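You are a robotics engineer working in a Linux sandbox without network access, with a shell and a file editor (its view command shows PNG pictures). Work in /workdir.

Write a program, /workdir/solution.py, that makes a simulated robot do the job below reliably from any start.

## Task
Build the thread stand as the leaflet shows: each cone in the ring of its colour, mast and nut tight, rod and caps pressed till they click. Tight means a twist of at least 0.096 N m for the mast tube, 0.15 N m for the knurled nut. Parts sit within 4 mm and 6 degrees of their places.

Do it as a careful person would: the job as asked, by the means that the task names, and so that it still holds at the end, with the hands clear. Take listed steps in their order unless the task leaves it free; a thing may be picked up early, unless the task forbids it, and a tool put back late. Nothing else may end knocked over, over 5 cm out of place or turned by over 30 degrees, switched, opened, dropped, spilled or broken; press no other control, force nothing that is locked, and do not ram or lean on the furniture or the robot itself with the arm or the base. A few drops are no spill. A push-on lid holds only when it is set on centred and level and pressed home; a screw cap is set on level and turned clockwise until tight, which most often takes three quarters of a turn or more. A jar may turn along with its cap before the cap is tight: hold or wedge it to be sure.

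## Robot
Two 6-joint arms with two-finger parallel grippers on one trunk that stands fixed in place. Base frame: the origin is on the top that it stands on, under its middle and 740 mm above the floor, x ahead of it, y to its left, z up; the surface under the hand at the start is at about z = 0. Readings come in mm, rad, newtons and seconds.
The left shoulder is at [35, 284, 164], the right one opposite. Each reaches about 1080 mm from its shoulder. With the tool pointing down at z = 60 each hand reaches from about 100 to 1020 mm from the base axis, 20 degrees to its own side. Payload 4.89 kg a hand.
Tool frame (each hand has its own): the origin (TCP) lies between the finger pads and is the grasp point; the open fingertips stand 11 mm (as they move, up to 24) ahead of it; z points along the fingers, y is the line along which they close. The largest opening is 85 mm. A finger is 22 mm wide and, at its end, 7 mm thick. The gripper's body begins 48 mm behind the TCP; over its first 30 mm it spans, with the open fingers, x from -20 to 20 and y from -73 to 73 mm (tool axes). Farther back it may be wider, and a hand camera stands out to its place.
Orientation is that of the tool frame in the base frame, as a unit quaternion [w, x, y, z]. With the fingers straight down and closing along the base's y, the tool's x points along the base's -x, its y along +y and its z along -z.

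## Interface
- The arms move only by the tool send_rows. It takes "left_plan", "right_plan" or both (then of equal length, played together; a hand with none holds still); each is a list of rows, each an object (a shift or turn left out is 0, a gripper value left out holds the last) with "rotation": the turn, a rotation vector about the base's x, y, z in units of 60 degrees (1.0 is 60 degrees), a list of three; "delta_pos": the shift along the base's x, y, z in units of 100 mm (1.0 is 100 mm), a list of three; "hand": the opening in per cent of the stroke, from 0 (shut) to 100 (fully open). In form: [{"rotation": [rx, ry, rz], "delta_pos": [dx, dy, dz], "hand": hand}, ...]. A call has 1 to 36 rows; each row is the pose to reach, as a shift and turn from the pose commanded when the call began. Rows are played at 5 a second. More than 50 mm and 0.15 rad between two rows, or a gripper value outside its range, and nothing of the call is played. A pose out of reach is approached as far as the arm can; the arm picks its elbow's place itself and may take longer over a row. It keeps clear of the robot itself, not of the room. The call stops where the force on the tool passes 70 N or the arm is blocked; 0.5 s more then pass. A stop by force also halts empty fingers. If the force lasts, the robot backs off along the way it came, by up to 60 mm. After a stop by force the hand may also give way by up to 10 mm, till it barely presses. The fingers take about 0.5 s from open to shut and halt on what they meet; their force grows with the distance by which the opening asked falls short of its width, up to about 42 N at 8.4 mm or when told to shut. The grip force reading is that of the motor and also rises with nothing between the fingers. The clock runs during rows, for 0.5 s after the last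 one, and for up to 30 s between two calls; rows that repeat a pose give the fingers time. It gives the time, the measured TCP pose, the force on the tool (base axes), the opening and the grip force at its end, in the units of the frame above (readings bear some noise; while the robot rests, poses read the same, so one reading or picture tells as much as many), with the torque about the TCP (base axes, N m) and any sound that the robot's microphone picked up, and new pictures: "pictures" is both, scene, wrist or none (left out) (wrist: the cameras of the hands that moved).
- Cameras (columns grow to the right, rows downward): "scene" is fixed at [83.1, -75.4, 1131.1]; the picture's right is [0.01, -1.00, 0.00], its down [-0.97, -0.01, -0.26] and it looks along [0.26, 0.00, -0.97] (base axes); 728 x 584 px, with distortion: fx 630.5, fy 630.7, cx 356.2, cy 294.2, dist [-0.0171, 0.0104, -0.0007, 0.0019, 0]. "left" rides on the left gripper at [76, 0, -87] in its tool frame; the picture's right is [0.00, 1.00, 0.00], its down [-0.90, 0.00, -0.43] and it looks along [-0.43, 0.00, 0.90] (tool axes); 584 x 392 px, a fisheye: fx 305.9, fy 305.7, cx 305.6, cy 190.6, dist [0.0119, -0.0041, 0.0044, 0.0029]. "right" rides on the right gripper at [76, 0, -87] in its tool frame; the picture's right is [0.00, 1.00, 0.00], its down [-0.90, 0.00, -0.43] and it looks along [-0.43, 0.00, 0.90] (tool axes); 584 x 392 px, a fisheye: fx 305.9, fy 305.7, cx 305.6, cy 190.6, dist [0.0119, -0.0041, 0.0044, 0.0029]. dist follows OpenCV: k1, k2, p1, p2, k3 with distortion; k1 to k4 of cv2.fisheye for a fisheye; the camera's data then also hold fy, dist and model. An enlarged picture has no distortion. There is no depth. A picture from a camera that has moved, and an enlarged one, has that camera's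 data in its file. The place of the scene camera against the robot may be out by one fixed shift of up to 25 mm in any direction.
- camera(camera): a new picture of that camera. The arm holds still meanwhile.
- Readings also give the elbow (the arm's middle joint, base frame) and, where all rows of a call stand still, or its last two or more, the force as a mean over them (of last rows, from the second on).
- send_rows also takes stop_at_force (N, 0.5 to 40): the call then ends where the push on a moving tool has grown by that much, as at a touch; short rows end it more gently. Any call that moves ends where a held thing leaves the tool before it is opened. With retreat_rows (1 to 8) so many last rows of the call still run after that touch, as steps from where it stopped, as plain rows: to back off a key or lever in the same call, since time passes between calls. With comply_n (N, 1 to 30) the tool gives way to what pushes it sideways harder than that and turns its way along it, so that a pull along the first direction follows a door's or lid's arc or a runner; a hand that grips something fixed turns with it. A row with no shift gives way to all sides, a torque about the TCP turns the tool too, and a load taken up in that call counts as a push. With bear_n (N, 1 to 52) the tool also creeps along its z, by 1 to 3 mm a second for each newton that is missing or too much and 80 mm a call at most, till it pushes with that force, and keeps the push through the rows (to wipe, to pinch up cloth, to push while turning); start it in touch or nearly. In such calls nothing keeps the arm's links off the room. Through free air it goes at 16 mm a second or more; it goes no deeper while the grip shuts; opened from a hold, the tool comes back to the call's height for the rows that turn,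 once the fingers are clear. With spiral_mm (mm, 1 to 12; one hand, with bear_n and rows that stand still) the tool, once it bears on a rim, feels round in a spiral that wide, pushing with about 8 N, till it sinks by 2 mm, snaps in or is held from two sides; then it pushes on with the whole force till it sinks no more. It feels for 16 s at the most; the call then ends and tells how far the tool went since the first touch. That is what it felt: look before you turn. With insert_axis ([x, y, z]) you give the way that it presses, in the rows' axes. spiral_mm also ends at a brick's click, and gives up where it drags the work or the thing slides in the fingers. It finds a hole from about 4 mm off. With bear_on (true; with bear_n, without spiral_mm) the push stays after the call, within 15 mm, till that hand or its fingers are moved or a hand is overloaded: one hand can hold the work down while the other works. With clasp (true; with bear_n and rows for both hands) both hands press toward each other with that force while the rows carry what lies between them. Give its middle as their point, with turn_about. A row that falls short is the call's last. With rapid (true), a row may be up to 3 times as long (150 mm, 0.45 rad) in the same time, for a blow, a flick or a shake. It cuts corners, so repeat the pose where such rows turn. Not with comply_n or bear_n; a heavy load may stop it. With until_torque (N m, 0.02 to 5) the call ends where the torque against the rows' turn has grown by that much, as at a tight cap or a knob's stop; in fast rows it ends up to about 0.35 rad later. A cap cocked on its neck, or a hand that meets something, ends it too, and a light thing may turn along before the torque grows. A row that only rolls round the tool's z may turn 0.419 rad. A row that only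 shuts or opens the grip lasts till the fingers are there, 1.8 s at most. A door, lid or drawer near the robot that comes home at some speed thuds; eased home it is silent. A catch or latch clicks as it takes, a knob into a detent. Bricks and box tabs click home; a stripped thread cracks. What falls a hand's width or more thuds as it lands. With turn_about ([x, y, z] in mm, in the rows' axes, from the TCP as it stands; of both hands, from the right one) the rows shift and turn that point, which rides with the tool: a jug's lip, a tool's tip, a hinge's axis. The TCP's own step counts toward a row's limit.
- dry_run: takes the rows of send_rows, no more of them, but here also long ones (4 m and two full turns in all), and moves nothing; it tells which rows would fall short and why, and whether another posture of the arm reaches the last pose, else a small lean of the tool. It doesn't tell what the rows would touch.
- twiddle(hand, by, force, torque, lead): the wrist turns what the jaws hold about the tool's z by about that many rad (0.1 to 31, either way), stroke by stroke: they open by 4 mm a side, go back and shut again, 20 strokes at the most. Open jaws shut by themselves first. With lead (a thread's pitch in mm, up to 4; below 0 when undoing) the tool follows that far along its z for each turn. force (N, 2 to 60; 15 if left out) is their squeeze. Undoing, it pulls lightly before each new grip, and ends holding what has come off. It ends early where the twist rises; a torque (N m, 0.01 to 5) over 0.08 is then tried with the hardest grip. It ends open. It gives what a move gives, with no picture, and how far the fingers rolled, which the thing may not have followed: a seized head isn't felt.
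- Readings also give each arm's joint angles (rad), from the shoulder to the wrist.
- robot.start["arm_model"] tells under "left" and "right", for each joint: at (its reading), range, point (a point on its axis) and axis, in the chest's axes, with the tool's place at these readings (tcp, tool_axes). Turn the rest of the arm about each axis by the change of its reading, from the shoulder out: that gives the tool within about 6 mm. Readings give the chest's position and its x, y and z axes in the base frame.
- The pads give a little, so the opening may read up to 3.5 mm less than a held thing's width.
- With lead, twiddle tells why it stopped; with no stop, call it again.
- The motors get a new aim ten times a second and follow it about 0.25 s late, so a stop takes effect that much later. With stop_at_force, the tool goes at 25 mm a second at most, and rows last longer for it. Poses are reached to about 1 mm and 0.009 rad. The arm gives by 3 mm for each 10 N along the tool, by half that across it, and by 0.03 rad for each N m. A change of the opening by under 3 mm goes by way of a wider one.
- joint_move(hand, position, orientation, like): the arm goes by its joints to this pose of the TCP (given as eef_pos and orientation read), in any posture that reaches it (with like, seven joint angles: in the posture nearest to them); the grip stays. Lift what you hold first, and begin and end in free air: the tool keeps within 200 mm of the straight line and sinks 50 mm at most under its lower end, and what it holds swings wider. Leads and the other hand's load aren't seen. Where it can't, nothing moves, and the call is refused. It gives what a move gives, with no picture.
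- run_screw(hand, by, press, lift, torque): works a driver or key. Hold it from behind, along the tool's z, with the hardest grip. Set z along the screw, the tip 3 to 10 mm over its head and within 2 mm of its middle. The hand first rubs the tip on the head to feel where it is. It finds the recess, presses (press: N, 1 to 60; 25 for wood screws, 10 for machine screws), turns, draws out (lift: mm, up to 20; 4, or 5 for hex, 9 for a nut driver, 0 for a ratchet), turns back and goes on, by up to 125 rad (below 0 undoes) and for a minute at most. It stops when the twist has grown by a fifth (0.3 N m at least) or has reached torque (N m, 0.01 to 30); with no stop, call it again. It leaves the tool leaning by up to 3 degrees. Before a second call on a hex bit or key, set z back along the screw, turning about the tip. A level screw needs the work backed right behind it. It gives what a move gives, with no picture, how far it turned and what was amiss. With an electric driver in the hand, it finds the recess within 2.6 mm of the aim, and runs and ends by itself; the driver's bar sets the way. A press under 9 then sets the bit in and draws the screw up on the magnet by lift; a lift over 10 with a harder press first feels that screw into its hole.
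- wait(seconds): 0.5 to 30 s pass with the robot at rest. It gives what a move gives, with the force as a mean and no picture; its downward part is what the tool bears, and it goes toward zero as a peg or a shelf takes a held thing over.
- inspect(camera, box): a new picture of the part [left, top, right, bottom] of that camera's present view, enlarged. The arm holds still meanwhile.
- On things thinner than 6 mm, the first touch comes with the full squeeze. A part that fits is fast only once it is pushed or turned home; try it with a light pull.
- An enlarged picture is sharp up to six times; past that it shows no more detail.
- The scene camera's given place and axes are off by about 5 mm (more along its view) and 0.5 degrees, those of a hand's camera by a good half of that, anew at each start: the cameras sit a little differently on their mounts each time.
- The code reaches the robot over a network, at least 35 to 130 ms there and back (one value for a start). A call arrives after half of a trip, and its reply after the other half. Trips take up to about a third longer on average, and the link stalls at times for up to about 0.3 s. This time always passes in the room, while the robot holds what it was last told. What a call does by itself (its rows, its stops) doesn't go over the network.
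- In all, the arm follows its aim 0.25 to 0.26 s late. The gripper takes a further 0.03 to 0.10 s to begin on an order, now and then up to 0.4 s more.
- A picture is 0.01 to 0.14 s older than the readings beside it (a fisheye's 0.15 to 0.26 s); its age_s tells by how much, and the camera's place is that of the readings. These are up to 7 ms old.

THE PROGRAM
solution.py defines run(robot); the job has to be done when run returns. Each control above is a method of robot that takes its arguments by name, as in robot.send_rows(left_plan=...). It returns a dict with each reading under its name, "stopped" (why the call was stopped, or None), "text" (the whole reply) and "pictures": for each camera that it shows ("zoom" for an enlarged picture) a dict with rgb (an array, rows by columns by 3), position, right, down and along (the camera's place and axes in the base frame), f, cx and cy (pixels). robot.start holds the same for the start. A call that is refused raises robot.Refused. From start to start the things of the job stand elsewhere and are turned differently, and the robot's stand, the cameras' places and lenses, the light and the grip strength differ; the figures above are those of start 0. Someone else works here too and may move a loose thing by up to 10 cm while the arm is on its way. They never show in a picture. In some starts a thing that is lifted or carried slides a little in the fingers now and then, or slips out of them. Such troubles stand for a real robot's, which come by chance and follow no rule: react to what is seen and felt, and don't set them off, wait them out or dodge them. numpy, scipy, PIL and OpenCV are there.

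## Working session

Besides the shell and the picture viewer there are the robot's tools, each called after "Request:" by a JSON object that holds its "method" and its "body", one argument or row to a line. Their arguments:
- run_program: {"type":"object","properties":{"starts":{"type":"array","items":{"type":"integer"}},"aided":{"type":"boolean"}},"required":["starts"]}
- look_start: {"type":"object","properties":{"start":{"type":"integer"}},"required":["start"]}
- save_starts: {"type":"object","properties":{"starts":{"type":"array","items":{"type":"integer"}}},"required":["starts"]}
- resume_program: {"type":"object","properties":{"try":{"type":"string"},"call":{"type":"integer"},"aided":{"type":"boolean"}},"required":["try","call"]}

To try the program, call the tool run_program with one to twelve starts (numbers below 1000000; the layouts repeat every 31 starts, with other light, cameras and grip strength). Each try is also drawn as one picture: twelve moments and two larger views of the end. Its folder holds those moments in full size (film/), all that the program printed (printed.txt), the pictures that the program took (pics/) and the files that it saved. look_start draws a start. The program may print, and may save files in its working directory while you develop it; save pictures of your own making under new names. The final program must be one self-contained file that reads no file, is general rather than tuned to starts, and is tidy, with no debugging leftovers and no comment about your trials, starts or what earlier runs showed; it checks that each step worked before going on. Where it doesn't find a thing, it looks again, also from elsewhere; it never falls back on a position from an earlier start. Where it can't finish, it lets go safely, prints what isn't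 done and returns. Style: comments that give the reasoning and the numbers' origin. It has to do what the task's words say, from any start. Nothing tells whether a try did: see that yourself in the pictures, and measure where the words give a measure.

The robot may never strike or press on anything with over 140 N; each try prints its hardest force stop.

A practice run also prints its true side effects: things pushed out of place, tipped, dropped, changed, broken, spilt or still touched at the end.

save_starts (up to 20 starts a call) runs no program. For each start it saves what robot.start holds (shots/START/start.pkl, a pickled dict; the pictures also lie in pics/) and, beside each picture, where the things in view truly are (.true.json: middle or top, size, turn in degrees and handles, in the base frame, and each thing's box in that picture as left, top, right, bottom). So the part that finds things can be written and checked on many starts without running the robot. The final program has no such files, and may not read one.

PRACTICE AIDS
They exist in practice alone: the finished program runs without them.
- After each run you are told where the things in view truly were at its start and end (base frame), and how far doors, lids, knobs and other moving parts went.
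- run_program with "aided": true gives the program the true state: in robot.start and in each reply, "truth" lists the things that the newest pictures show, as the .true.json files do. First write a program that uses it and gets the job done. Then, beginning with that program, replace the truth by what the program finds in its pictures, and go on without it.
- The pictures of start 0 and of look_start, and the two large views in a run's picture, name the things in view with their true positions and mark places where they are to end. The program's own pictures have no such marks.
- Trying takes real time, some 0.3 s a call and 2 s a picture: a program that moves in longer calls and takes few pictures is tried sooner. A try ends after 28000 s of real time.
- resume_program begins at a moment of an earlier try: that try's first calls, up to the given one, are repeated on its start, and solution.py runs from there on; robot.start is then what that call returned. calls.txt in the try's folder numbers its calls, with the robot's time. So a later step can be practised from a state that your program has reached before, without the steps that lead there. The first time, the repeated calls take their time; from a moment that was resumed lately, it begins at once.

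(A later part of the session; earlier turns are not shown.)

```bash
cd /workdir; cat dev/p/p8_builder.py
```

```text
# ------------------------------------------------------------------- the assembly

# Pitch, the most turns it can take, the twist that has to be felt and that of a last tug. The task wants
# 0.096 and 0.15 N m, and readings scatter by 0.025. The mast's tug is the harder, as it has to bear the nut's.
Thread = namedtuple('Thread', 'pitch turns twist tug')
THREADS = {MAST: Thread(1.25, 6, 0.17, 0.24), NUT: Thread(1.0, 10, 0.19, 0.2)}
PRESSED = (CAP, ROD)
SQUARE = 0.06  # a part that leans less than this in the fingers can be turned by the wrist


class Builder(Handler):
    """Puts the parts on the stand, one after the other."""

    def __init__(self, robot):
        super().__init__(robot)
        self.under_way = None  # (hand, kind, place) of a part that may be on its pin but is not yet checked
        self.fast = False  # whether that part has clicked or come tight
        self.to_do = list(ORDER)

    @property
    def clicked(self):
        """Whether the latest cap or rod was heard to click, and not to pop out again."""
        return bool(self.sounds) and self.sounds[-1] != 'pop'

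    def askew(self, axes):
        """The turn that brings the eyelets of a guide with these axes over the spindles."""
        return wrap(turn_of(self.stand.pose[:3, :3] @ axes.T)[2], GUIDE.period)

    def line_up(self, hand):
        """Measure part and pin from close by. Returns the place, and the tool pose that sets the foot on the pin."""
        kind, just_seen = hand.held, False
        for _ in range(4):
            seating = self.replan(self.plan_seating, hand, self.obstacles())
            if seating is None:
                raise Trouble(f'the {kind.name} cannot be fitted as it is held')
            self.travel(hand, seating.hover)
            self.measure_hold(hand)
            top = self.stand.at(seating.place, SEATS[kind].pin)[:3, 3]
            view = hand.picture(with_margin(np.vstack([*carry(self.stand.pose, RINGS), top]), 12))
            if not (self.measure_stand(hand, view) or just_seen):
                # If it is found where it was, it only does not show past the held part.
                before = self.stand.pose
                self.find_stand(hand)
                just_seen = norm(self.stand.pose[:3, 3] - before[:3, 3]) < 3
                continue
            held = (hand.aim @ hand.hold)[:3, :3]
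            turn = swing(held[:, 2], UP)
            if kind is NUT and hand.hold[2, 2] < -np.cos(SQUARE):  # it is about the tool's axis that it will be turned
                turn = swing(-hand.aim[:3, 2], UP)
            if kind is GUIDE:  # it ends up about a degree farther anticlockwise once the nut is tight
                turn = about(2, self.askew(turn @ held) - 0.02) @ turn
            if norm(turn_of(turn)) < 0.1:
                top, tool = self.measure_pin(hand, seating.place), frame(axes=turn) @ hand.aim
                return seating.place, shifted(tool, top - (tool @ hand.hold)[:3, 3])
        raise Trouble(f'the {kind.name} and its pin do not come into line')

    def measure_pin(self, hand, place):
        """The top of the pin for the held part, from an enlarged picture of that end if it shows."""
        kind = hand.held
        top = self.stand.at(place, SEATS[kind].pin)
        if kind is MAST or kind in CONES.values():  # the stud is level with the rings; a cone's mouth is wide
            return top[:3, 3]
        shape = {ROD: MAST, GUIDE: ROD, NUT: ROD}.get(kind, SPINDLE_TIP)
        prior = top if shape is SPINDLE_TIP else self.stand.at(place, SEATS[shape].home)
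        view = hand.picture(with_margin(top[None, :3, 3] - 8 * UP, 22))
        screens = self.screens(hand)
        pose = fit(shape, [view], prior, (2.5, 1.5, 1, 0.6), prior, (1, 1, 0.4, 0.005, 0.005, 0.01), solids=screens)
        return (pose @ np.linalg.inv(prior) @ top if support(shape, view, pose, screens)[0] > 0.6 else top)[:3, 3]

    def touch(self, hand, tool):
        """Come down lightly from just above a pose; returns the shift from that pose at the touch."""
        seat = SEATS[hand.held]
        hand.line(shifted(tool, 6 * UP), step=20)
        hand.rest()
        hand.line(shifted(tool, -min(seat.pin - seat.touch + 4, 12) * UP), step=3, stop_at_force=4)
        return hand.pose[:3, 3] - tool[:3, 3]

    def peck(self, hand, tool, tries):
        """Feel for the pin with light touches; a sideways rub would push or tip the loose base.

        The hole catches within about 1.1 mm. Each miss makes the places round it less likely.
        """
        seat = SEATS[hand.held]
        offsets = level_grid((0, 0), (4, 4), 0.25, 0).reshape(-1, 3)
        belief = (1 + (norm(offsets) / 1.5) ** 2) ** -2

        def catches(misses):
            return np.exp(-(norm(misses[..., :2]) / 1.1) ** 4)

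        if hand.held in (MAST, ROD, NUT):
            # A touch beside the hole first tells the exact height. The camera sees the part obliquely,
            # so each mm that it has misjudged goes with 0.7 mm along the tool's x.
            error = self.touch(hand, shifted(tool, 4.5 * tool[:3, 1]))[2]
            if error < -6.5:
                return False
            tool = shifted(tool, error * (UP + 0.7 * tool[:3, 0] * [1, 1, 0]))
            hand.shift(5 * UP)
        for _ in range(tries):
            offset = offsets[np.argmax(catches(offsets[:, None] - offsets) @ belief)]
            offset = offset + self.touch(hand, shifted(tool, offset))
            if -offset[2] > min(5, (seat.pin - seat.touch) / 2):
                return True
            belief *= 1 - 0.85 * catches(offsets - offset)
            sideways = hand.force * [1, 1, 0]
            if norm(sideways) > 2.5:  # the pin's bevel has caught the hole's edge, and shows the way
                belief += 3 * belief.max() * catches(offsets - offset - 0.5 * unit(sideways))
            hand.shift(5 * UP)
        return False

    def feed(self, hand):
        """Get the held part started on its pin."""
        kind = hand.held
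        for tries in (4, 10, 16):
            place, tool = self.line_up(hand)
            above = shifted(tool, UP * (hand.aim[2, 3] - tool[2, 3]))
            hand.line(above, step=25)
            self.under_way, self.fast = (hand, kind, place), False
            if kind in PRESSED:
                self.sounds.clear()
            self.stand.on_pins.append((kind, place))
            if self.peck(hand, tool, tries):
                return
            hand.line(above, step=25)
            self.forget()
        raise Trouble(f'the {kind.name} does not go on its pin')

    def forget(self):
        self.stand.on_pins.remove(self.under_way[1:])
        self.under_way = None

    def lower(self, hand):
        """Take the part down its pin until it meets its seat, or as far as the hand can go."""
        kind = hand.held
        way = self.stand.pose[2, 3] + SEATS[kind].touch - (hand.aim @ hand.hold)[2, 3]
        goal = shifted(hand.aim, UP * min(way, 0))
        goal[2, 3] = release_height(kind, goal)
        for force in (5, 8, 12):
            touched = hand.line(goal if kind in (PAD, HOLDER) else shifted(goal, -6 * UP), step=4, stop_at_force=force)
            if hand.pose[2, 3] < goal[2, 3] + 3.5 or kind in THREADS:
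                break
        else:
            raise Trouble(f'the {kind.name} sticks {hand.pose[2, 3] - goal[2, 3]:.0f} mm short of its seat')
        if kind in (PAD, HOLDER, GUIDE):  # two stop short of their seat, and the third may slide up in the fingers
            touched = touched or self.measure_stand(hand, hand.picture())
        if not (touched or kind in PRESSED and self.clicked):
            raise Trouble(f'the {kind.name} went down beside its pin')

    def press(self, hand):
        """Push, at about 2 N for each mm, until the click or up to 30 N.

        The push is eased but never undone: the least pull would pop the part off again.
        """
        for push in (5, 4, 4, 4):
            hand.shift(-push * UP, step=2)
            if self.clicked or hand.force[2] > 24:
                break
        hand.shift(UP * max(hand.pose[2, 3] - 2 - hand.aim[2, 3], 0))
        return self.clicked

    def screw(self, hand):
        """Turn the held part until it is tight; False if it is not held squarely enough, or never comes tight."""
        kind, hold = hand.held, hand.hold
        if hold[2, 2] > -np.cos(SQUARE) or abs(carry(hold, UP * GRIPS[kind][0].lowest)[0, 0]) > 3.5:
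            return False
        thread, hand.held = THREADS[kind], None
        for _ in range(thread.turns // 2):
            if kind is NUT and not self.clicked:  # the rod has popped out and would turn along
                hand.set_opening(0)
                self.press(hand)
            reply = hand.twiddle(by=4 * np.pi, force=25, torque=thread.twist, lead=thread.pitch)
            if 'torque asked' in (reply['stopped'] or ''):
                hand.twiddle(by=0.4, force=25, torque=thread.tug, lead=thread.pitch)
                return True
        return False

    def secure(self, hand):
        """Bring the held part, which is on its pin, home, and let go of it."""
        kind = hand.held
        self.lower(hand)
        if kind in PRESSED:
            self.fast = self.press(hand)
        else:
            self.fast = kind not in THREADS or self.screw(hand)
        self.let_go(hand)

    def inspect_seat(self, hand, kind, place):
        """The part as it sits on its pin; None if pictures from three sides do not show it there."""
        seat, bearing = SEATS[kind], None
        play = 2.0 if kind in CONES.values() else 0.5
        spins = sorted(np.arange(-5, 6) * 0.14, key=abs) if kind is GUIDE else [0.0]
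        for _ in range(3):
            rings = carry(self.stand.pose, RINGS)
            view = self.look_at(hand, self.stand.part(kind, place).points, 15, 240, 0.4, bearing, rings)
            if not self.measure_stand(hand, view):
                self.find_stand(hand)
            starts = [self.stand.at(place, height) @ frame(axes=about(2, spin))
                      for height in np.arange(seat.home, seat.pin, 6) for spin in spins]
            found = best_fit(kind, [view], starts, (play, play, 3, 0.025, 0.025, 0.1),
                             self.obstacles(without=(kind, place)), good=0.75)
            if found.merit > 0.55:
                return found
            bearing = np.arctan2(view.axes[1, 2], view.axes[0, 2]) + 2.1
        return None

    def grip_on_pin(self, hand, part):
        grip = GRIPS[part.kind][0]
        count, opening = 4 if part.kind is GUIDE else 16, grip.width + 16
        upright = turned_about(part.pose, carry(part.pose, UP * grip.lowest)[0], swing(part.pose[:3, 2], UP))
        poses = upright @ tool_on(grip, np.arange(count) * 2 * np.pi / count)
        above = shifted(poses, 60 * UP)
        room = self.least_room(hand, [poses, above], opening, self.obstacles() + self.parked(hand.other))
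        best = np.argmin(self.effort(hand, poses) + self.strain(hand, poses) + 5 * np.maximum(8 - room, 0))
        self.travel(hand, above[best], opening)
        self.close_on(hand, part, poses[best], grip.width)

    def add(self, kind):
        """One attempt at a step, from wherever the last one left off."""
        if self.under_way is None:
            hand = next((hand for hand in self.hands if hand.held), None)
            start_afresh = self.setbacks % 2 == 0 and kind not in (MAST, ROD)
            if hand and (hand.held is not kind or hand.makeshift is not None or start_afresh):
                self.set_down(hand)
            if not (hand and hand.held):
                self.seek(kind)
                self.make_room(kind)
                hand = self.fetch(kind)
            self.feed(hand)
            self.secure(hand)
        hand, _, place = self.under_way
        for again in (True, False):
            part = self.inspect_seat(hand, kind, place)
            if part is None:
                self.lose(self.stand.part(kind, place))
                self.forget()
                raise Trouble(f'the {kind.name} is not on its pin')
            # A pad or holder that hangs on its spindle is taken home by the cone.
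            too_high = part.pose[2, 3] - self.stand.at(place, SEATS[kind].home)[2, 3]
            if kind in (PAD, HOLDER) or (too_high < 3 and (self.fast or kind is GUIDE or kind in CONES.values())):
                return
            if again:
                self.grip_on_pin(hand, part)
                self.secure(hand)
        raise Trouble(f'the {kind.name} is not home')

    def in_the_way(self, part):
        """Whether a loose part lies over the rings, or stands where an arm's heel has to pass."""
        on_base = (np.abs(carry(np.linalg.inv(self.stand.pose), part.points)[:, :2]) < 80).all(1).any()
        headings = np.arange(-1.1, 1.2, 0.05)
        return on_base or any(self.heel_gaps(hand, headings, part.solids).min() < 0 for hand in self.hands)

    def make_room(self, kind):
        """Set aside what is in the way; after some setbacks, try without."""
        for _ in range(4 * (self.setbacks < 4)):
            others = [part for part in self.parts if part.kind is not kind]
            if not any(self.set_aside(part) for part in others if self.in_the_way(part)):
                break

    def recover(self):
        """After a setback, bring the hands up into free air."""
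        for hand in self.hands:
            slipped, hand.slipped = hand.slipped, None
            if slipped:
                if not self.under_way:  # else it is looked for on its pin first
                    self.lose(slipped)
                hand.set_opening(min(hand.width + LET_GO, WIDEST))
            if self.under_way and hand.held:
                rise = self.stand.top() + 20 - hand.foot[2]
                if hand.shift(rise * UP, step=5, stop_at_force=7):  # it is fast on its pin
                    self.let_go(hand)
                else:
                    self.forget()
            self.rise(hand)

    def persist(self, step, *arguments):
        self.barred = []
        for self.setbacks in range(9):
            try:
                if self.setbacks:
                    self.recover()
                return step(*arguments)
            except Trouble as trouble:
                print(f'setback: {trouble}')
        raise Trouble('nine attempts failed')

    def next_kind(self):
        """The leaflet's order. It leaves the cones free: those in the way go first, lying ones last."""
        cones = [part for part in self.parts if part.kind in CONES.values() and part.kind in self.to_do]
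        if self.to_do[0] in CONES.values() and cones:
            return max(cones, key=lambda part: round(part.pose[2, 2]) + self.in_the_way(part)).kind
        return self.to_do[0]

    def align_guide(self, hand):
        """The nut may have dragged the guide round and clamped it askew.

        Undoing the nut would unscrew the mast. Instead the rod, with guide and nut
        on it, is drawn out of its click (at about 8 N), turned and pressed home again.
        """
        for _ in range(4):
            guide = self.inspect_seat(hand, GUIDE, Stand.CENTRE)
            if guide is None:
                break
            askew = self.askew(guide.pose[:3, :3])
            if abs(askew) < np.radians(5) and self.clicked:  # 6 degrees are allowed; a picture tells it to 0.5
                return
            self.grip_on_pin(hand, self.stand.part(NUT, Stand.CENTRE))
            try:
                for _ in range(6):
                    if self.clicked:
                        hand.shift(2 * UP)
                        hand.rest()
                if not self.clicked:
                    hand.line(turned_about(hand.aim, hand.foot, about(2, askew)))
                    self.press(hand)
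            finally:
                if hand.held:
                    self.let_go(hand)
        raise Trouble('the guide is not fixed with its eyelets over the spindles')

    def build(self):
        self.persist(self.survey, self.persist(self.look_round))
        while self.to_do:
            kind = self.next_kind()
            self.persist(self.add, kind)
            (hand, _, _), self.under_way = self.under_way, None
            self.to_do.remove(kind)
            print(f'{kind.name} is in place')
        self.persist(self.align_guide, hand)

    def withdraw(self):
        """Put down what is still held, at the last resort right where it is, and fold the arms away."""
        def unload(hand):
            self.recover()
            if hand.held and self.setbacks < 5:
                self.set_down(hand)
            elif hand.held:
                hand.shift(-hand.foot[2] * UP, step=5, stop_at_force=5)
                self.let_go(hand)

        steps = [(unload, hand) for hand in self.hands] + [(self.park, hand, OUTWARD) for hand in self.hands]
        for step, hand, *rest in steps:
            try:
                self.persist(step, hand, *rest)
            except Trouble as trouble:
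                print(f'The {hand.name} hand could not withdraw: {trouble}.')


def run(robot):
    builder = Builder(robot)
    try:
        builder.build()
        print('The thread stand is built.')
    except Trouble as trouble:
        print(f'Stopped: {trouble}. Not in place:', ', '.join(kind.name for kind in builder.to_do) or 'guide')
    if builder.stand:
        builder.withdraw()
```

```bash
cd /workdir; cat dev/p/p7b_handler.py
```

```text
# ------------------------------------------------------ picking up and setting down

# The part's width between the fingers, and how low on the part they reach. The
# first grip leaves the part free to go on its pin; a second one, round the
# foot, serves to turn a part that has fallen on its head, or to pull one clear.
Grip = namedtuple('Grip', 'width lowest')
GRIPS = {MAST: [Grip(18.3, 125)], PAD: [Grip(55.3, 3)], HOLDER: [Grip(39, 15), Grip(41, -6)],
         **{cone: [Grip(46.5, 60), Grip(54, 15)] for cone in CONES.values()}, CAP: [Grip(17.5, 5), Grip(35.5, -9)],
         ROD: [Grip(5.7, 99)], GUIDE: [Grip(26, 3)], NUT: [Grip(26.2, 4.5), Grip(26.2, -16)]}
LET_GO = 12.0  # how far the fingers open to let go

Grasp = namedtuple('Grasp', 'cost hand pose approach width opening direct makeshift')
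Seating = namedtuple('Seating', 'cost place hover')
Resting = namedtuple('Resting', 'cost pose')


def tool_on(grip, yaws, lean=0.0, depth=11.0):
    """Tool poses in the part's frame, leaning off its axis (camera upward if positive).

    The axis crosses the fingers, 11 mm to either side, at `depth` behind their tips.
    """
    axes = about(2, yaws) @ about(1, lean) @ FINGERS_DOWN
    height = grip.lowest + depth * abs(np.cos(lean)) + 11 * abs(np.sin(lean))
    return frame(UP * height - axes[..., 2] * (fingertip(grip.width) - depth), axes)


def meets_palm(kind, tool, width):
    """Whether the part would meet more of the gripper than its fingers."""
    balls = hand_balls(width)
    balls = balls[balls[:, 2] < -30]
    return gap(carry(tool[None], balls[:, :3]), balls[:, 3], Part(kind, frame()).solids)[0] < 0


def release_height(kind, tools):
    """The spindle's tip must not reach the palm, so pads and holders slide down the last bit by themselves."""
    return np.maximum(tools[..., 2, 3], SPINDLE_TOP - PALM + 5 if kind in (PAD, HOLDER) else -np.inf)


class Handler(Scout):
    """Plans grasps from which a part can be put in place, and carries them out."""

    def __init__(self, robot):
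        super().__init__(robot)
        self.barred = []  # (hand, berth of the other, pose) that the robot has refused in the present step

    def least_room(self, hand, stages, opening, solids):
        """For each of several ways, given as poses stage by stage, the room at its narrowest stage."""
        least = np.full(len(stages[0]), np.inf)
        for poses in stages:
            open_ = least > 0
            if open_.any():
                least[open_] = np.minimum(least[open_], self.room(hand, poses[open_], opening, solids))
        return least

    def strain(self, hand, poses):
        """Cost of poses with the arm stretched, swung towards the other or far rolled; endless near a barred one."""
        joints = joints_for(hand.side, poses)[0]
        cost = np.maximum([0.9 - joints[:, 2], joints[:, 0] - 0.9, np.abs(joints[:, 5]) - 1.2], 0).T @ [40, 40, 8]
        for barred_hand, berth, pose in self.barred:
            if (barred_hand, berth) == (hand, self.arrangement.berth):
                apart = np.linalg.inv(pose) @ poses
                cost[(norm(apart[:, :3, 3]) < 20) & (norm(turn_of(apart[:, :3, :3])) < 0.2)] = np.inf
        return cost

    def plan_seating(self, hand, kind, hold, width, things):
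        """The best place and turn of the hand for putting a part, held so, on its pin; or None."""
        places, solids = self.stand.free_places(kind), things + self.bench.surfaces() + self.parked(hand.other)
        count = 4 if kind is GUIDE else 24
        spun = frame(axes=about(2, np.arange(count) * 2 * np.pi / count)) @ np.linalg.inv(hold)
        home = np.concatenate([self.stand.at(place, SEATS[kind].home) @ spun for place in places])
        above = shifted(home, UP * (self.stand.top() + 20 - SEATS[kind].home))
        home[:, 2, 3] = release_height(kind, home)
        # Hovering 45 mm aside, the camera sees the pin past the part.
        hover = shifted(above, -45 * unit((home[:, :3, 0] + home[:, :3, 2]) * [1, 1, 0]))
        room = self.least_room(hand, [home, (2 * home + above) / 3, above, hover], width + LET_GO, solids)
        cost = 0.5 * self.effort(hand, hover) + self.strain(hand, home) + 2 * np.maximum(12 - room, 0)
        cost = np.where(room > 1.5, cost, np.inf)
        best = np.argmin(cost)
        return Seating(cost[best], places[best // count], hover[best]) if cost[best] < np.inf else None

    def free_spots(self, part):
        """Level places with room all round, near a part and easy to reach."""
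        cells = level_grid(self.bench.middle[:2], (300, 510), 30, 0).reshape(-1, 3)
        cells[:, 2] = self.bench.level(cells)
        solids = self.obstacles(without=part) + [self.stand.plate()]
        room = gap(cells[:, None] + 8 * UP, np.array([part.kind.sprawl]), solids, 80.0)
        from_arms = norm(np.abs(cells[:, :2]) - SHOULDER[:2])
        cost = norm(cells - part.middle) / 12 + np.abs(from_arms - 400) / 6 - room
        usable = self.bench.holds(cells, part.kind.sprawl + 30) & (room > 20) & (from_arms > 280)
        order = [i for i in np.argsort(cost) if usable[i] and self.bench.even(cells[i], part.kind.radius + 10)]
        return cells[order[:40:4]]

    def plan_resting(self, hand, kind, hold, width, spots, things):
        """The best pose for setting a part, held so, down on one of the spots.

        It should stand, or lean so little that it rocks upright; failing that it is laid flat.
        From a makeshift grip it is put down as it was found.
        """
        upright, solids = np.linalg.inv(hold), things + self.parked(hand.other)
        lean, hinge = angle_between(upright[:3, 2], -UP), unit(np.cross(upright[:3, 2], -UP))
        tilts = np.unique(np.maximum(lean - np.array([1.15, 0.9, 0.6]), 0))
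        tilts = [] if kind in (MAST, ROD) else [tilt for tilt in tilts if tilt < 0.45 or kind.height < 50]
        ways = [(tilt, frame(axes=rotation(tilt * hinge)) @ upright) for tilt in tilts + [np.pi / 2] * int(lean > 0.7)]
        if hand.held and hand.makeshift is not None:
            ways = [(0.0, frame(axes=hand.makeshift))]
        for tilt, tool in ways:
            points = carry(tool @ hold, kind.points)
            bottom = min(points[:, 2].min(), lowest(tool[None], width)[0] - 1)
            if points[:, 2].min() - bottom > 13 or not len(spots):
                continue
            spun = frame(axes=about(2, np.arange(16) * np.pi / 8)) @ shifted(tool, -np.r_[points.mean(0)[:2], bottom])
            poses = np.concatenate([shifted(spun, spot) for spot in spots])
            room = self.least_room(hand, [poses, shifted(poses, -60 * poses[:, :3, 2]), shifted(poses, 70 * UP),
                                          shifted(poses, 140 * UP)], width + LET_GO, solids)
            cost = (0.5 * self.effort(hand, poses) + self.strain(hand, poses) + 0.1 * np.arange(len(poses))
                    + np.where(room > 5, np.maximum(25 - room, 0), np.inf))
            if cost.min() < np.inf:
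                return Resting(60 * tilt, poses[np.argmin(cost)])
        return None

    def sequel(self, hand, kind, hold, width, for_pin, spots, things):
        """What a grip is good for: its extra cost, and whether the part can go straight to its pin."""
        if for_pin and self.plan_seating(hand, kind, hold, width, things):
            return 0.0, True
        resting = self.plan_resting(hand, kind, hold, width, spots, things)
        return resting.cost if resting else np.inf, False

    def rate_grasps(self, hand, kind, poses, width, opening, solids):
        """Costs of grasp poses, endless where there is no room, and the poses from which they are approached."""
        # The approach begins above all loose parts; mast and rod have to leave their blocks straight upward.
        back = np.minimum((OVER_ALL + 12 - lowest(poses, opening)) / poses[:, 2, 2], -60)[:, None] * poses[:, :3, 2]
        stages = [shifted(poses, share * back) for share in (0, 0.15, 0.35, 0.6, 1)]
        lifted = [shifted(poses, 45 * UP)] if kind in (MAST, ROD) else []
        room = self.least_room(hand, stages + lifted, opening, solids)
        if room.max() < 2.5:
            return np.full(len(poses), np.inf), stages[-1]
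        ground = np.min([self.room(hand, poses, spread, self.bench.surfaces())
                         for spread in (width, min(opening + 5, WIDEST))], 0)
        cost = (0.4 * self.effort(hand, stages[-1]) + self.strain(hand, poses) + 2 * np.maximum(12 - room, 0)
                + 8 * np.maximum(0.5 - ground, 0) + 30 * np.abs(poses[:, 2, 1]))
        return np.where((room > 2.5) & (ground > -1.5), cost, np.inf), stages[-1]

    def plan_makeshift(self, part, hands):
        """Any grip at all on a part that has got into a corner, only to carry it into the open; or None."""
        kind, points, options, best = part.kind, carry(part.pose, part.kind.points), [], None
        solids = {hand: self.obstacles() + self.parked(hand.other) for hand in hands if not part.in_block}
        turns = about(2, np.arange(24) * np.pi / 12)
        for height in np.linspace(0, kind.height, int(kind.height / 30) + 3)[1:-1]:
            centre = carry(part.pose, UP * height)[0]
            bands = [local[np.abs(local[:, 0]) < 12, 1] for local in (points - centre) @ turns]  # between the fingers
            least = min(map(np.ptp, bands))
            options += [(1.5 * (np.ptp(band) - least) + abs(height - kind.height / 2) / 2, np.ptp(band), turn,
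                         centre + turn[:, 1] * (band.min() + band.max()) / 2)
                        for band, turn in zip(bands, turns) if np.ptp(band) < min(2 * least, 70)]
        leans, rolls, depths = np.array(list(itertools.product(
            np.arange(-3, 4) * 0.28, np.arange(-2, 3) * 0.25, (2, 6, 11)))).T
        options.sort(key=lambda option: option[0])
        for (fixed_cost, width, turn, between), hand in itertools.product(options, solids):
            if best and fixed_cost > best.cost - 25:
                break
            axes, opening = turn @ about(0, rolls) @ about(1, leans) @ FINGERS_DOWN, width + 13
            poses = frame(between - axes[..., 2] * (fingertip(width) - depths)[:, None], axes)
            cost, approaches = self.rate_grasps(hand, kind, poses, width, opening, solids[hand])
            cost += fixed_cost + 2 * (11 - depths)
            i = np.argmin(cost)
            if cost[i] < (best.cost if best else np.inf):
                best = Grasp(cost[i], hand, poses[i], approaches[i], width, opening, False, True)
        return best

    def plan_grasp(self, part, hands, for_pin):
        """The best grasp of a loose part, or None. If it is not direct, the part has to be set down again."""
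        kind, best = part.kind, None
        count = 4 if kind is GUIDE else 16 if kind is HOLDER else 24
        yaws = np.arange(count) * 2 * np.pi / count
        on_one_rib = 8 * (kind is HOLDER) * (np.arange(count) % 2 == 0)
        spots, things = self.free_spots(part), self.obstacles(without=part)
        solids = {hand: things + self.parked(hand.other) for hand in hands}
        leans = (np.arange(-3, 4) if kind is GUIDE else np.r_[-6, -3:10]) * np.pi / 12
        options = sorted((35 * abs(lean) + 20 * number + (11 - depth) + 2.5 * (9 - play), number, lean, depth, play)
                         for number in range(len(GRIPS[kind])) for lean in leans for play in (9, 4)
                         for depth in ((11, 5) if lean else (11,)) if number or lean < 1.6)
        sequels = {}
        for (fixed_cost, number, lean, depth, play), hand in itertools.product(options, hands):
            if best and fixed_cost > best.cost:
                break
            grip = GRIPS[kind][number]
            opening, tools = grip.width + 2 * play + 2, tool_on(grip, yaws, lean, depth)
            steep = (part.pose @ tools)[:, 2, 2] < -0.55
            if not steep.any() or (grip.lowest < 0 and lean < 1.6) or meets_palm(kind, tools[0], grip.width):
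                continue
            poses = part.pose @ tools[steep]
            cost, approaches = self.rate_grasps(hand, kind, poses, grip.width, opening, solids[hand])
            cost += fixed_cost + on_one_rib[steep]
            i = np.argmin(cost)
            if cost[i] >= (best.cost if best else np.inf):
                continue
            if (hand, number, lean) not in sequels:
                # The nut is turned by the wrist, so it has to be held squarely.
                fit_for_pin = for_pin and not number and lean > -0.6 and not (kind is NUT and lean)
                sequels[hand, number, lean] = self.sequel(hand, kind, np.linalg.inv(poses[i]) @ part.pose, grip.width,
                                                          fit_for_pin, spots, things)
            extra, direct = sequels[hand, number, lean]
            extra += 50 * (for_pin and not direct)
            if cost[i] + extra < (best.cost if best else np.inf):
                best = Grasp(cost[i] + extra, hand, poses[i], approaches[i], grip.width, opening, direct, False)
        return best

    def plan_any(self, part, for_pin):
        return (self.arranged(self.plan_grasp, part, self.hands, for_pin)
                or self.arranged(self.plan_makeshift, part, self.hands))

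    def close_on(self, hand, part, pose, width, makeshift=False):
        """Go in gently from the approach pose and shut the fingers."""
        if hand.line(pose, step=5, stop_at_force=8):
            if norm(hand.pose[:3, 3] - pose[:3, 3]) > 3:
                raise Trouble(f'the fingers met something on their way to the {part.kind.name}')
            hand.shift(3 * UP)  # they touched the ground
        # The tips advance as they shut, so empty fingers must not shut all the way this near to the ground.
        least = 0.4 * width if makeshift else max(width - 5, width / 2)
        for opening in (max(least - 2, 0), 0):
            hand.set_opening(opening)
            if not least < hand.opening < min(width + 5, 1.5 * width):
                shut_at = hand.opening
                hand.set_opening(min(max(width, shut_at) + LET_GO, WIDEST))
                raise Trouble(f'the fingers shut to {shut_at:.0f} mm, not on the {part.kind.name}')
        hold = np.linalg.inv(hand.pose) @ part.pose
        if not makeshift:  # the fingers centre the part and bring its axis into their middle plane
            hold = frame(hold[:3, 3] * [1, 0, 1], swing(hold[:3, 2], unit(hold[:3, 2] * [1, 0, 1])) @ hold[:3, :3])
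        hand.hold, hand.makeshift = hold, pose[:3, :3] if makeshift else None
        hand.held, hand.width = part.kind, hand.opening

    def take(self, hand, part, for_pin):
        """Look at a part twice, grip it and lift it; returns whether it can go straight to its pin."""
        self.use(hand)
        part, view = self.look_again(hand, part)
        for attempt in range(8):
            grasp = self.plan_grasp(part, [hand], for_pin) or self.plan_makeshift(part, [hand])
            if grasp is None:
                break
            self.travel(hand, grasp.approach, grasp.opening)
            if attempt == 0:
                part = self.pin_down(part, [view, hand.picture(with_margin(part.points, 15))])
            elif hand.may_play(blend(hand.aim, grasp.pose, np.linspace(0.15, 1.02, 7))):
                self.close_on(hand, part, grasp.pose, grasp.width, grasp.makeshift)
                self.parts.remove(part)
                if self.rise(hand, 45):
                    raise Trouble(f'the {part.kind.name} does not come up')
                return grasp.direct
            else:
                self.barred.append((hand, self.arrangement.berth, grasp.pose))
        raise Trouble(f'the {hand.name} hand cannot get at the {part.kind.name}')

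    def let_go(self, hand):
        """Open the fingers and draw them back along their own length."""
        hand.held = None
        hand.set_opening(min(hand.width + LET_GO, WIDEST))
        hand.shift(-50 * hand.aim[:3, 2], step=25)

    def replan(self, plan, hand, *arguments):
        """Plan for the held part; the other arm changes its berth only if it has to."""
        arguments = hand, hand.held, hand.hold, hand.width, *arguments
        result = plan(*arguments) or self.arranged(plan, *arguments)
        self.give_way(hand)
        return result

    def set_down(self, hand):
        kind = hand.held
        if hand.makeshift is None:
            with contextlib.suppress(Trouble):  # the last measure will do: the part is lowered to a light touch
                self.measure_hold(hand)
        if not hand.held:
            raise Trouble(f'the {kind.name} slipped out of the fingers')
        spots = self.free_spots(Part(kind, hand.pose @ hand.hold))
        resting = self.replan(self.plan_resting, hand, spots, self.obstacles())
        if resting is None:
            raise Trouble(f'there is no room to set the {kind.name} down')
        self.travel(hand, shifted(resting.pose, (OVER_ALL + 10) * UP))
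        if hand.line(shifted(resting.pose, -UP), step=5, stop_at_force=5) and hand.pose[2, 3] > resting.pose[2, 3] + 5:
            raise Trouble(f'the {kind.name} met something on its way down')
        part = Part(kind, hand.pose @ hand.hold, 0.7)
        self.let_go(hand)
        self.parts.append(part)

    def set_aside(self, part):
        """Move a part to a free spot; False if no hand can get at it."""
        grasp = not part.in_block and self.plan_any(part, False)
        if grasp:
            self.take(grasp.hand, part, False)
            self.set_down(grasp.hand)
        return bool(grasp)

    def fetch(self, kind):
        """Return a hand that holds a part of the kind ready for its pin, setting it down in between if need be."""
        for _ in range(5):
            part = self.choose(kind)
            grasp = self.plan_any(part, True)
            if grasp is None:
                neighbours = sorted(self.parts, key=lambda other: other.distance(part.points))[1:4]
                if not any(self.set_aside(other) for other in neighbours if other.distance(part.points) < 90):
                    self.parts.remove(part)  # to be found afresh, in case it was seen wrongly
                    raise Trouble(f'no hand can get at the {kind.name}')
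            elif self.take(grasp.hand, part, True):
                return grasp.hand
            else:
                self.set_down(grasp.hand)
        raise Trouble(f'the {kind.name} does not come to lie so that it can be fitted')
```

```bash
cd /workdir; cat dev/p/p7a_scout.py; cat dev/p/p2a_shapes.py
```

```text
# ---------------------------------------------------------- keeping track of things

SURE, LOST = 0.65, 0.0  # merits; shadows and the leaflet's drawings reach about 0.6


class Scout(Cell):
    """Finds bench, base and loose parts, and finds them again when they have moved."""

    def look_round(self):
        """Find the bench and the cones; returns the pictures, each with the hand that took it.

        While nothing is known, each hand only rises, draws in and rolls; its arm does not swing.
        """
        views = []
        for rolls in ((-1.5, 1.5), (2.9, 0.0)):
            for hand in self.hands:
                heading, lift, elbow, _, _, roll = hand.joints
                reach = min(UPPER_ARM * np.sin(lift) + FOREARM * np.sin(lift + elbow), 320)
                lift = np.arcsin((reach - FOREARM * np.sin(1.2)) / UPPER_ARM)
                poses = arm_links(hand.side, np.array([[heading, lift, 1.2 - lift, 1.2, np.pi / 2, turn]
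                                                       for turn in (roll, *rolls)]))[0]
                for via, pose in zip(poses, poses[1:]):
                    hand.play(as_rows(joint_path(hand.side, [hand.aim, via, pose]), ROW_SHIFT))
                    views.append((hand, hand.picture()))
            self.bench = find_bench([view for _, view in views])
            if self.bench:
                for _, view in views:
                    self.take_in(view, CONES.values())
                return views
        raise Trouble('the trays are not to be seen')

    def survey(self, first_views):
        """Calibrate both cameras, place the bench again with that knowledge, and find all loose parts."""
        self.use(self.right)
        self.use(self.left)
        for hand, view in first_views:
            view.correct(hand.correction)
        self.bench.trays = (find_bench([view for _, view in first_views]) or self.bench).trays
        self.search(set(ORDER))

    def use(self, hand):
        """Get the other arm out of the way; before its first use, calibrate this hand's camera."""
        self.give_way(hand)
        if hand.calibrated:
            return
        # The mount is out by some mm and tenths of a degree. Views of the base from
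        # four sides agree only under the true mount.
        self.find_stand(hand)
        rings = carry(self.stand.pose, RINGS).reshape(-1, 3)
        views = [self.look_at(hand, rings, 35, distance, slant, hand.side * bearing) for distance, slant, bearing in
                 ((370, 0.55, 0.4), (300, 0.1, -0.4), (370, 0.55, -1.3), (370, 0.4, -2.4))]
        solids = [solid for part in self.parts for solid in part.solids]
        pose, borne_out = fit_base(views, self.stand.pose, solids, 14, calibrate=hand)
        if borne_out < 0.75:
            hand.correction = np.zeros(6)
            raise Trouble(f'the {hand.name} pictures of the base disagree')
        hand.calibrated, self.stand.pose, self.stand.colours = True, pose, ring_colours(views[1], pose)

    def screens(self, hand):
        """What may hide the base from a hand's camera."""
        return self.obstacles() + (Part(hand.held, hand.pose @ hand.hold).solids if hand.held else [])

    def find_stand(self, hand):
        """Look for the base round where it was, or between the trays: from above, then from the sides."""
        around = self.stand.pose if self.stand else frame(self.bench.middle - [40, 0, 0])
        for slant, bearing, reach in ((0.0, None, 130), (0.35, -1.5 * hand.side, 200), (0.35, 0.0, 260)):
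            view = self.look_at(hand, around[:3, 3] + 110 * circle(16) + UP * 20, reach, 500, slant, bearing)
            seeds = around @ frame(axes=about(2, np.arange(-np.pi / 4, np.pi / 4, 0.04)))
            for pose in sweep(BASE, view, seeds, reach)[:5]:
                known, self.bench.stand = self.stand, self.stand or Stand(pose)
                self.stand.pose = pose
                if self.measure_stand(hand, view):
                    self.match_colours(view)
                    return
                self.stand.pose, self.bench.stand = around, known
        raise Trouble('the base is not to be seen')

    def match_colours(self, view):
        """The base's outline repeats every quarter turn; the colours tell which spindle is which."""
        if self.stand.colours:
            seen = np.array(ring_colours(view, self.stand.pose))
            quarters = max(range(4), key=lambda k: (np.roll(seen, -k) == self.stand.colours).sum())
            self.stand.pose = self.stand.pose @ frame(axes=about(2, quarters * np.pi / 2))

    def measure_stand(self, hand, view):
        """Correct the base's pose by a picture; False if it is not within some mm of where it was."""
        pose, borne_out = fit_base([view], self.stand.pose, self.screens(hand), 6)
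        if borne_out > 0.7:
            self.stand.pose = pose
        return borne_out > 0.7

    def still_loose(self, kind):
        return ORDER.count(kind) - [entry[0] for entry in self.stand.on_pins].count(kind)

    def missing(self, kind):
        return sum(part.kind is kind and part.merit >= SURE for part in self.parts) < self.still_loose(kind)

    def take_in(self, view, kinds=None, fallen=(), last_seen=None):
        """Bring the list of loose parts up to date with a picture; returns those that it shows."""
        kinds = kinds or [kind for kind in dict.fromkeys(ORDER) if self.still_loose(kind)]
        fixed = self.bench.furniture() + (self.stand.uprights() if self.stand else [])
        shown = [find_kind(kind, view, self.bench, fixed, *(True, last_seen) * (kind in fallen)) for kind in kinds]
        shown = distinct([part for part in sum(shown, []) if not (self.stand and self.stand.claims(part))])

        def outdated(part):
            in_sight = support(part.kind, view, part.pose, self.obstacles(without=part))[1]
            return part.kind in kinds and in_sight > 0.85 and view.scale(part.middle) > 1

        self.parts = distinct(shown + [part for part in self.parts if not outdated(part)])
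        return shown

    def search(self, kinds, fallen=(), lost_at=None):
        """Picture the table piece by piece until no part of these kinds is missing.

        A piece that stays hidden gets three tries, the second with the far hand.
        """
        cells = level_grid(self.bench.middle[:2], (400, 720), 40, 10).reshape(-1, 3)
        covered = self.bench.furniture() + PEDESTALS[1] + PEDESTALS[-1]
        cells = cells[self.bench.holds(cells, 15) & (gap(cells[:, None], np.zeros(1), covered) > 10)]
        near = norm(cells[:, None] - cells) < 185
        centre, spread = (self.bench.middle, 700) if lost_at is None else (lost_at, 120)
        likely, tries = np.exp(-norm((cells - centre)[:, :2]) / spread), np.zeros(len(cells))
        hand = max(self.hands, key=lambda hand: norm(hand.aim[:3, 3] - self.park_pose(hand)[:3, 3]))
        while any(map(self.missing, kinds)) and (tries < 3).any():
            sides = np.where(cells[:, 1] > self.bench.middle[1] / 2, 1, -1) * np.where(tries == 1, -1, 1)
            weights = likely * (tries < 3) * 0.1 ** tries * np.where(sides == hand.side, 1, 0.25)
            patch = near[np.argmax(near @ weights)] & (tries < 3)
            hand = self.left if (weights * sides)[patch].sum() > 0 else self.right
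            tries[patch] += 1
            self.arrangement = ARRANGEMENTS[int(tries[patch].min() == 2)]
            try:
                self.use(hand)
                view = self.look_at(hand, cells[patch], 70, 520, 0.1 + 0.15 * (tries[patch].min() - 1))
            except Trouble:
                continue
            shown = self.take_in(view, fallen=fallen)
            tries[view.sees(cells[:, None] + 22 * circle(4)).all(1) & ~hidden_by(self.obstacles(), view.eye, cells)] = 3
            for part in shown:
                if part.kind in fallen and part.merit < SURE and part in self.parts and self.missing(part.kind):
                    with contextlib.suppress(Trouble):
                        self.look_again(hand, part)
        self.parts = [part for part in self.parts if part.merit > LOST]

    def lose(self, part):
        """Mark a part as lost; until it has been sought, the arms keep clear of where it was."""
        self.parts = [other for other in self.parts if other is not part] + [Part(part.kind, part.pose, LOST)]

    def seek(self, kind):
        """Look for what was lost, and for a part of the kind if none is known."""
        for lost in [part for part in self.parts if part.merit == LOST]:
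            self.search([lost.kind], [lost.kind], lost.middle)
        if not any(part.kind is kind for part in self.parts):
            self.search([kind], [kind])

    def choose(self, kind):
        """The loose part of a kind to take next: the one nearest to the base."""
        parts = [part for part in self.parts if part.kind is kind]
        if not parts:
            raise Trouble(f'no {kind.name} is to be seen')
        costs = [norm(part.middle - self.stand.pose[:3, 3]) / 30 - 30 * part.merit for part in parts]
        return parts[np.argmin(costs + self.variety(len(parts)))]

    def look_again(self, hand, part):
        """A close look at a part and its neighbours: the part as it lies now, and the picture."""
        slant = 0.4 * part.pose[2, 2] if part.kind in (MAST, ROD) else 0.0  # seen end on, they are mere dots
        view = self.look_at(hand, part.points, max(100 - part.kind.sprawl, 50), 250 + part.kind.height / 2, slant)
        self.parts.remove(part)
        found = [other for other in self.take_in(view, None, [part.kind], part.pose) if other.kind is part.kind]
        if not found:
            self.lose(part)
            raise Trouble(f'the {part.kind.name} is no longer where it was')
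        part = min(found, key=lambda other: norm(other.middle - part.middle))
        return self.replace(part), view

    def replace(self, part):
        """Enter a part in the list in place of whatever was thought to lie there."""
        self.parts = [other for other in self.parts if len(distinct([part, other])) == 2] + [part]
        return part

    def pin_down(self, part, views):
        """A part's height and tilt from two pictures taken from different sides."""
        starts = [part.pose]
        if part.pose[2, 2] > 0.85:
            upright = turned_about(part.pose, part.middle, swing(part.pose[:3, 2], UP))
            starts = [upright, part.pose, *turned_about(upright, part.middle, rotation(0.3 * circle(6)))]
        doubt, solids = (3, 3, 3, 0.05, 0.05, 0.1), self.obstacles(without=part)
        found = best_fit(part.kind, views, starts, doubt, solids)
        if part.kind is NUT and found.pose[2, 2] > 0.85:  # on its head it shows all the same edges, and its boss too
            flipped = found.pose @ frame(20 * UP, about(0, np.pi))
            found = max(found, best_fit(NUT, views, [flipped], doubt, solids), key=lambda option: option.merit)
        if found.merit < 0.55:
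            self.lose(part)
            raise Trouble(f'the {part.kind.name} has moved between two pictures')
        if part.kind.height < 50 and found.pose[2, 2] > np.cos(0.07):  # any edge here would tilt it by more
            pose = turned_about(found.pose, found.middle, swing(found.pose[:3, 2], UP))
            sunk = self.bench.level(pose[None, :3, 3])[0] - pose[2, 3]
            found = Part(part.kind, shifted(pose, UP * np.clip(sunk, 0, 3)), found.merit)
        return self.replace(found)

    def measure_hold(self, hand):
        """Find the held part's pose in the fingers; it may have slid, or pivoted between them."""
        kind = hand.held

        def look(margin, slides, pivots):
            view = hand.picture(with_margin(carry(hand.pose @ hand.hold, kind.sparse), margin))
            tool, pinch = hand.pose_in(view), UP * (fingertip(hand.opening) - 6)
            moves = np.array(list(itertools.product(slides, slides, np.unique(np.outer(pivots, (-1, 1))))))
            starts = [tool @ shifted(turned_about(hand.hold, pinch, about(1, pivot)), (x, 0, z))
                      for x, z, pivot in moves[np.argsort(norm(moves * [1, 1, 40]))]]
            # Pointing away from the camera, a part would show so few edges that any picture bears them out.
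            shown = [edges.lengths @ view.sees(edges.points) for edges in (kind.edges(view, pose) for pose in starts)]
            starts = [pose for pose, length in zip(starts, shown) if length >= 0.6 * shown[0]]
            found = best_fit(kind, [view], starts, (1.5, 1.5, 1.5, 0.04, 0.04, 0.1))
            if found.merit > 0.6:
                hand.hold = np.linalg.inv(tool) @ found.pose
            return found.merit

        if look(10, [0], (0, 0.03)) < (0.79 if kind.colour else 0.74):
            look(40, (0, -5, 5, -10, 10), (0, 0.1, 0.25, 0.5, 0.8, 1.1, 1.4))
            if look(10, [0], (0, 0.03)) < 0.6:
                raise Trouble(f'the {kind.name} is not to be made out in the fingers')


# ------------------------------------------------------------------- the things
# All sizes were measured in calibrated close-ups, to about 0.3 mm for the parts
# and 5 mm for the furniture. A part's own frame has z along its axis, from its foot.

Edges = namedtuple('Edges', 'points normals lengths outer paint')


def turned(profile):
    """Corners of a convex piece turned from a profile of (radius, height)."""
    ring = circle(4 * int(4 + max(profile)[0] / 4))
    return np.concatenate([radius * ring + UP * height for radius, height in profile])


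def all_round(corners, count):
    return [corners @ about(2, 2 * np.pi * k / count).T for k in range(count)]


class Shape:
    """What a thing looks like: convex pieces, and circles drawn on them, sampled along their edges.

    `painted` lists the pieces that have the thing's telling colour. `circles` holds
    (centre, radius, +1 facing up or -1 down, +1 if that colour is inside or -1 outside).
    """

    girth_doubt = 1e-4

    def __init__(self, pieces, circles, painted):
        self.planes, self.painted, rows = [], list(painted), []
        for index, corners in enumerate(pieces):
            hull = ConvexHull(corners)
            self.planes.append(np.unique(hull.equations.round(7), axis=0))
            for (face, corner), other in np.ndenumerate(hull.neighbors):
                normals = hull.equations[[face, other], :3]
                if face < other and normals[0] @ normals[1] < 0.9999:
                    a, b = corners[np.delete(hull.simplices[face], corner)]
                    count = int(norm(b - a) / 4) + 1
                    rows += [(*(a + (k + 0.5) / count * (b - a)), *((b - a) / count), *normals.ravel(), index, 0)
                             for k in range(count)]
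        for centre, radius, facing, paint in circles:
            ring = circle(int(16 + radius))
            rows += [(*(centre + radius * out), *np.cross(UP, out) * 2 * np.pi * radius / len(ring),
                      *UP * facing, *UP * facing, -1, paint) for out in ring]
        self.points, self.steps, self.face, self.other_face, rest = np.split(np.array(rows), (3, 6, 9, 12), 1)
        self.piece, self.paint = rest.astype(int).T
        self.sharp = ((self.face * self.other_face).sum(1) < 0.75) | (self.piece < 0)
        self.middle = (self.points.min(0) + self.points.max(0)) / 2 * UP
        self.span = norm(self.points - self.middle).max()

    def edges(self, view, pose):
        """The edges that the view should show of the thing at a pose.

        `normals` stand square to the edge and to the line of sight, `lengths` are foreshortened, `outer`
        marks the silhouette. `paint` is +1 where the colour ends along the normal, -1 where it begins.
        """
        sight = (view.eye - pose[:3, 3]) @ pose[:3, :3] - self.points
        front, other_front = (self.face * sight).sum(1) > 0, (self.other_face * sight).sum(1) > 0
        use = (front != other_front) | (front & self.sharp)
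        rim, points, sight, piece = (front != other_front)[use], self.points[use], unit(sight[use]), self.piece[use]
        shown, outer, on_paint = np.ones_like(rim), rim.copy(), np.zeros_like(rim)
        for index, planes in enumerate(self.planes):
            slopes = sight @ planes[:, :3].T
            cuts = -(points @ planes[:, :3].T + planes[:, 3] + 0.02) / np.where(slopes == 0, 1e-9, slopes)
            enter, leave = np.where(slopes < 0, cuts, -np.inf).max(1), np.where(slopes < 0, np.inf, cuts).min(1)
            crossed = (enter < leave) & (piece != index)
            shown &= ~(crossed & (leave > 0.1))
            outer &= ~crossed
            on_paint |= crossed & (index in self.painted)
        normals = np.cross(self.steps[use], sight)
        normals *= np.where(rim & ((normals * (self.face + self.other_face)[use]).sum(1) < 0), -1, 1)[:, None]
        paint = rim * (np.isin(piece, self.painted).astype(int) - on_paint) + self.paint[use]
        edges = Edges(carry(pose, points), unit(normals) @ pose[:3, :3].T, norm(normals), outer, paint)
        return pick_edges(edges, shown)


def pick_edges(edges, which):
    return Edges(*(column[which] for column in edges))


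class Kind(Shape):
    """A sort of part: turned sections (the first `coloured` of them in its colour), a bore, ribs or wire arms.

    `fallen` lists the tilts, other than upright, at which it comes to rest.
    """

    def __init__(self, name, colour, sections, bore, fallen, coloured=9, ribs=(), arms=()):
        self.name, self.colour, self.bore, self.fallen = name, colour, bore, fallen
        self.height = max(height for section in sections for _, height in section)
        self.sections = list(sections)
        self.wires = [(a + UP * 8, b + UP * 8) for a, b in arms]
        self.period = np.pi / 4 if ribs else np.pi / 2 if arms else None
        pieces = [turned(section) for section in sections]
        circles = [(UP * self.height, bore, 1, 0), (UP * 0, bore, -1, 0)] if bore else []
        if ribs:
            pieces += all_round(np.array([(r, y, z) for r, z in ribs for y in (-1.1, 1.1)]
                                         + [(7, y, z) for _, z in (ribs[0], ribs[-1]) for y in (-1.1, 1.1)]), 8)
            self.sections.append(ribs)
        painted = range(len(pieces))[:coloured + 8 * bool(ribs)]
        for root, eye in self.wires:
            wire = turned([(1.2, 0), (1.2, norm(eye - root) - 5)]) @ swing(UP, unit(eye - root)).T + root
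            pieces += [wire, turned([(5.6, -0.4), (5.6, 0.4)]) + eye]
            circles += [(eye + UP * 0.4 * facing, 3.2, facing, 0) for facing in (1, -1)]
        super().__init__(pieces, circles, painted)
        self.radius = max(radius for section in self.sections for radius, _ in section)
        self.sprawl = norm(self.points[:, :2]).max()
        self.girth_doubt = 0.3 / self.sprawl
        self.sparse = self.points[np.unique(np.rint(self.points / 10), axis=0, return_index=True)[1]]
        self.spot = UP * np.mean([height for section in sections[:coloured or 9] for _, height in section])

    def resting(self, place, tilt=0.0, heading=0.0):
        """Its pose with its middle over a place on a level surface."""
        axes = about(2, heading) @ about(1, tilt)
        return frame(place - axes @ self.middle * [1, 1, 0] - UP * (self.points @ axes[2]).min(), axes)


SPINDLES = 48.0 * np.array([[1, 1, 0], [-1, 1, 0], [-1, -1, 0], [1, -1, 0]])
BASE_TOP, RING_TOP, STUD_TOP, SPINDLE_TOP = 16.0, 16.4, 30.0, 142.0
RING_RADII = 31.0, 37.8
COLOURS = 'red', 'teal', 'yellow', 'purple'

MAST = Kind('mast', None, [[(9.5, 122), (9.5, 148), (9.15, 150)], [(6, 0), (6, 122)]], 4.1, [1.55], coloured=0)
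PAD = Kind('pad', 'white', [[(27, 0), (28, 1), (28, 11), (27, 12)]], 3.8, [1.57])
HOLDER = Kind('holder', 'black', [[(21, 0), (21, 3)], [(8, 3), (8, 38)]], 3.8, [1.75, 3.14],
              ribs=[(21, 3), (21, 11), (16.8, 34), (13, 38)])
CONES = {colour: Kind(colour + ' cone', colour, [[(25, 4), (28, 7), (21.5, 88), (17, 92)], [(28, 0), (28, 4)],
                                                  [(11.7, 92), (11.7, 100)]], 6.0, [1.65], coloured=1)
         for colour in COLOURS}
CAP = Kind('cap', 'white', [[(18, 0), (18, 3)], [(9, 3), (9, 17.2), (7.5, 18.7)]], 0.0, [2.13, 3.14])
ROD = Kind('rod', None, [[(4, 0), (4, 93)], [(7, 93), (7, 96)], [(3, 96), (3, 121), (2, 122)]], 0.0, [1.54],
           coloured=0)
GUIDE = Kind('guide', None, [[(12, 0), (13, 1), (13, 15), (12, 16)]], 3.6, [], coloured=0,
             arms=[(12.5 * unit(eye), eye) for eye in SPINDLES])
NUT = Kind('nut', 'yellow', [[(13.9, 4), (13.9, 15.2), (13.1, 16)], [(8, 0), (8, 4)]], 3.3, [1.57, 3.14])
BASE = Shape([turned([(3, BASE_TOP), (3, SPINDLE_TOP - 1.5), (1.6, SPINDLE_TOP)]) + place for place in SPINDLES],
             [(place + UP * RING_TOP, radius, 1, paint)
              for place in SPINDLES for radius, paint in zip(RING_RADII, (-1, 1))], [])
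SPINDLE_TIP = Shape([turned([(3, -14), (3, -1.5), (1.6, 0)])], [], [])
RINGS = SPINDLES[:, None] + np.mean(RING_RADII) * circle(24) + UP * (RING_TOP + 1)

ORDER = [MAST] + 4 * [PAD] + 4 * [HOLDER] + list(CONES.values()) + 4 * [CAP] + [ROD, GUIDE, NUT]

# Heights over the table: the top of the pin (or tube) that takes a part, the
# part's foot where it first meets resistance, and its foot when it is home.
Seat = namedtuple('Seat', 'pin touch home')
SEATS = {MAST: Seat(STUD_TOP, 21.0, BASE_TOP), PAD: Seat(SPINDLE_TOP, BASE_TOP, BASE_TOP),
         **{kind: Seat(SPINDLE_TOP, 28.0, 28.0) for kind in (HOLDER, *CONES.values())},
         CAP: Seat(SPINDLE_TOP, 130.0, 128.4), ROD: Seat(166.0, 142.0, 141.0),
         GUIDE: Seat(263.0, 237.0, 237.0), NUT: Seat(263.0, 259.0, 253.0)}


class Part:
    """A part at a pose; its merit tells how well the pictures bore that out."""

    def __init__(self, kind, pose, merit=1.0):
        self.kind, self.pose, self.merit = kind, pose, merit
        self.middle, self.points = carry(pose, kind.middle)[0], carry(pose, kind.sparse)
        self.in_block = kind in (MAST, ROD) and pose[2, 2] > 0.9
        rods = [(UP * section[0][1], UP * section[-1][1], max(section)[0]) for section in kind.sections]
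        for root, eye in kind.wires:
            rods += [(root, eye, 1.5), (eye - UP, eye + UP, 6)]
        self.solids = [Solid.rod(*carry(pose, np.array([a, b])), radius) for a, b, radius in rods]

    def distance(self, points):
        return min(solid.distance(points).min() for solid in self.solids)


class Stand:
    """The base and what is on its pins. A place is the number of a spindle, or CENTRE."""

    CENTRE, HALF = 4, 92.0

    def __init__(self, pose):
        self.pose = pose
        self.colours = None  # of the rings, spindle by spindle
        self.on_pins = []  # (kind, place)

    def at(self, place, height):
        return self.pose @ frame(np.vstack([SPINDLES, 0 * UP])[place] + UP * height)

    def part(self, kind, place):
        return Part(kind, self.at(place, SEATS[kind].home))

    def free_places(self, kind):
        if kind in CONES.values():
            places = [self.colours.index(kind.colour)]
        else:
            places = range(4) if SEATS[kind].pin == SPINDLE_TOP else [self.CENTRE]
        return [place for place in places if (kind, place) not in self.on_pins]

    def top(self):
        return max([SPINDLE_TOP] + [SEATS[kind].home + kind.height for kind, _ in self.on_pins])

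    def plate(self):
        return Solid(self.at(self.CENTRE, BASE_TOP / 2), (self.HALF, self.HALF, BASE_TOP / 2))

    def uprights(self, without=None):
        solids = [Solid.rod(self.at(place, BASE_TOP)[:3, 3], self.at(place, top)[:3, 3], radius)
                  for place, (top, radius) in enumerate(4 * [(SPINDLE_TOP, 2.9)] + [(STUD_TOP, 4)])]
        return solids + [solid for entry in self.on_pins if entry != without for solid in self.part(*entry).solids]

    def claims(self, part):
        """Whether a seemingly loose part is really one on a pin, or the white inside of a ring."""
        pins = carry(self.pose, SPINDLES[:, None] + np.outer(np.arange(BASE_TOP, SPINDLE_TOP, 2), UP))
        return part.distance(pins) < -4 or any(solid.distance(part.middle) < 3 for solid in self.uprights())
```

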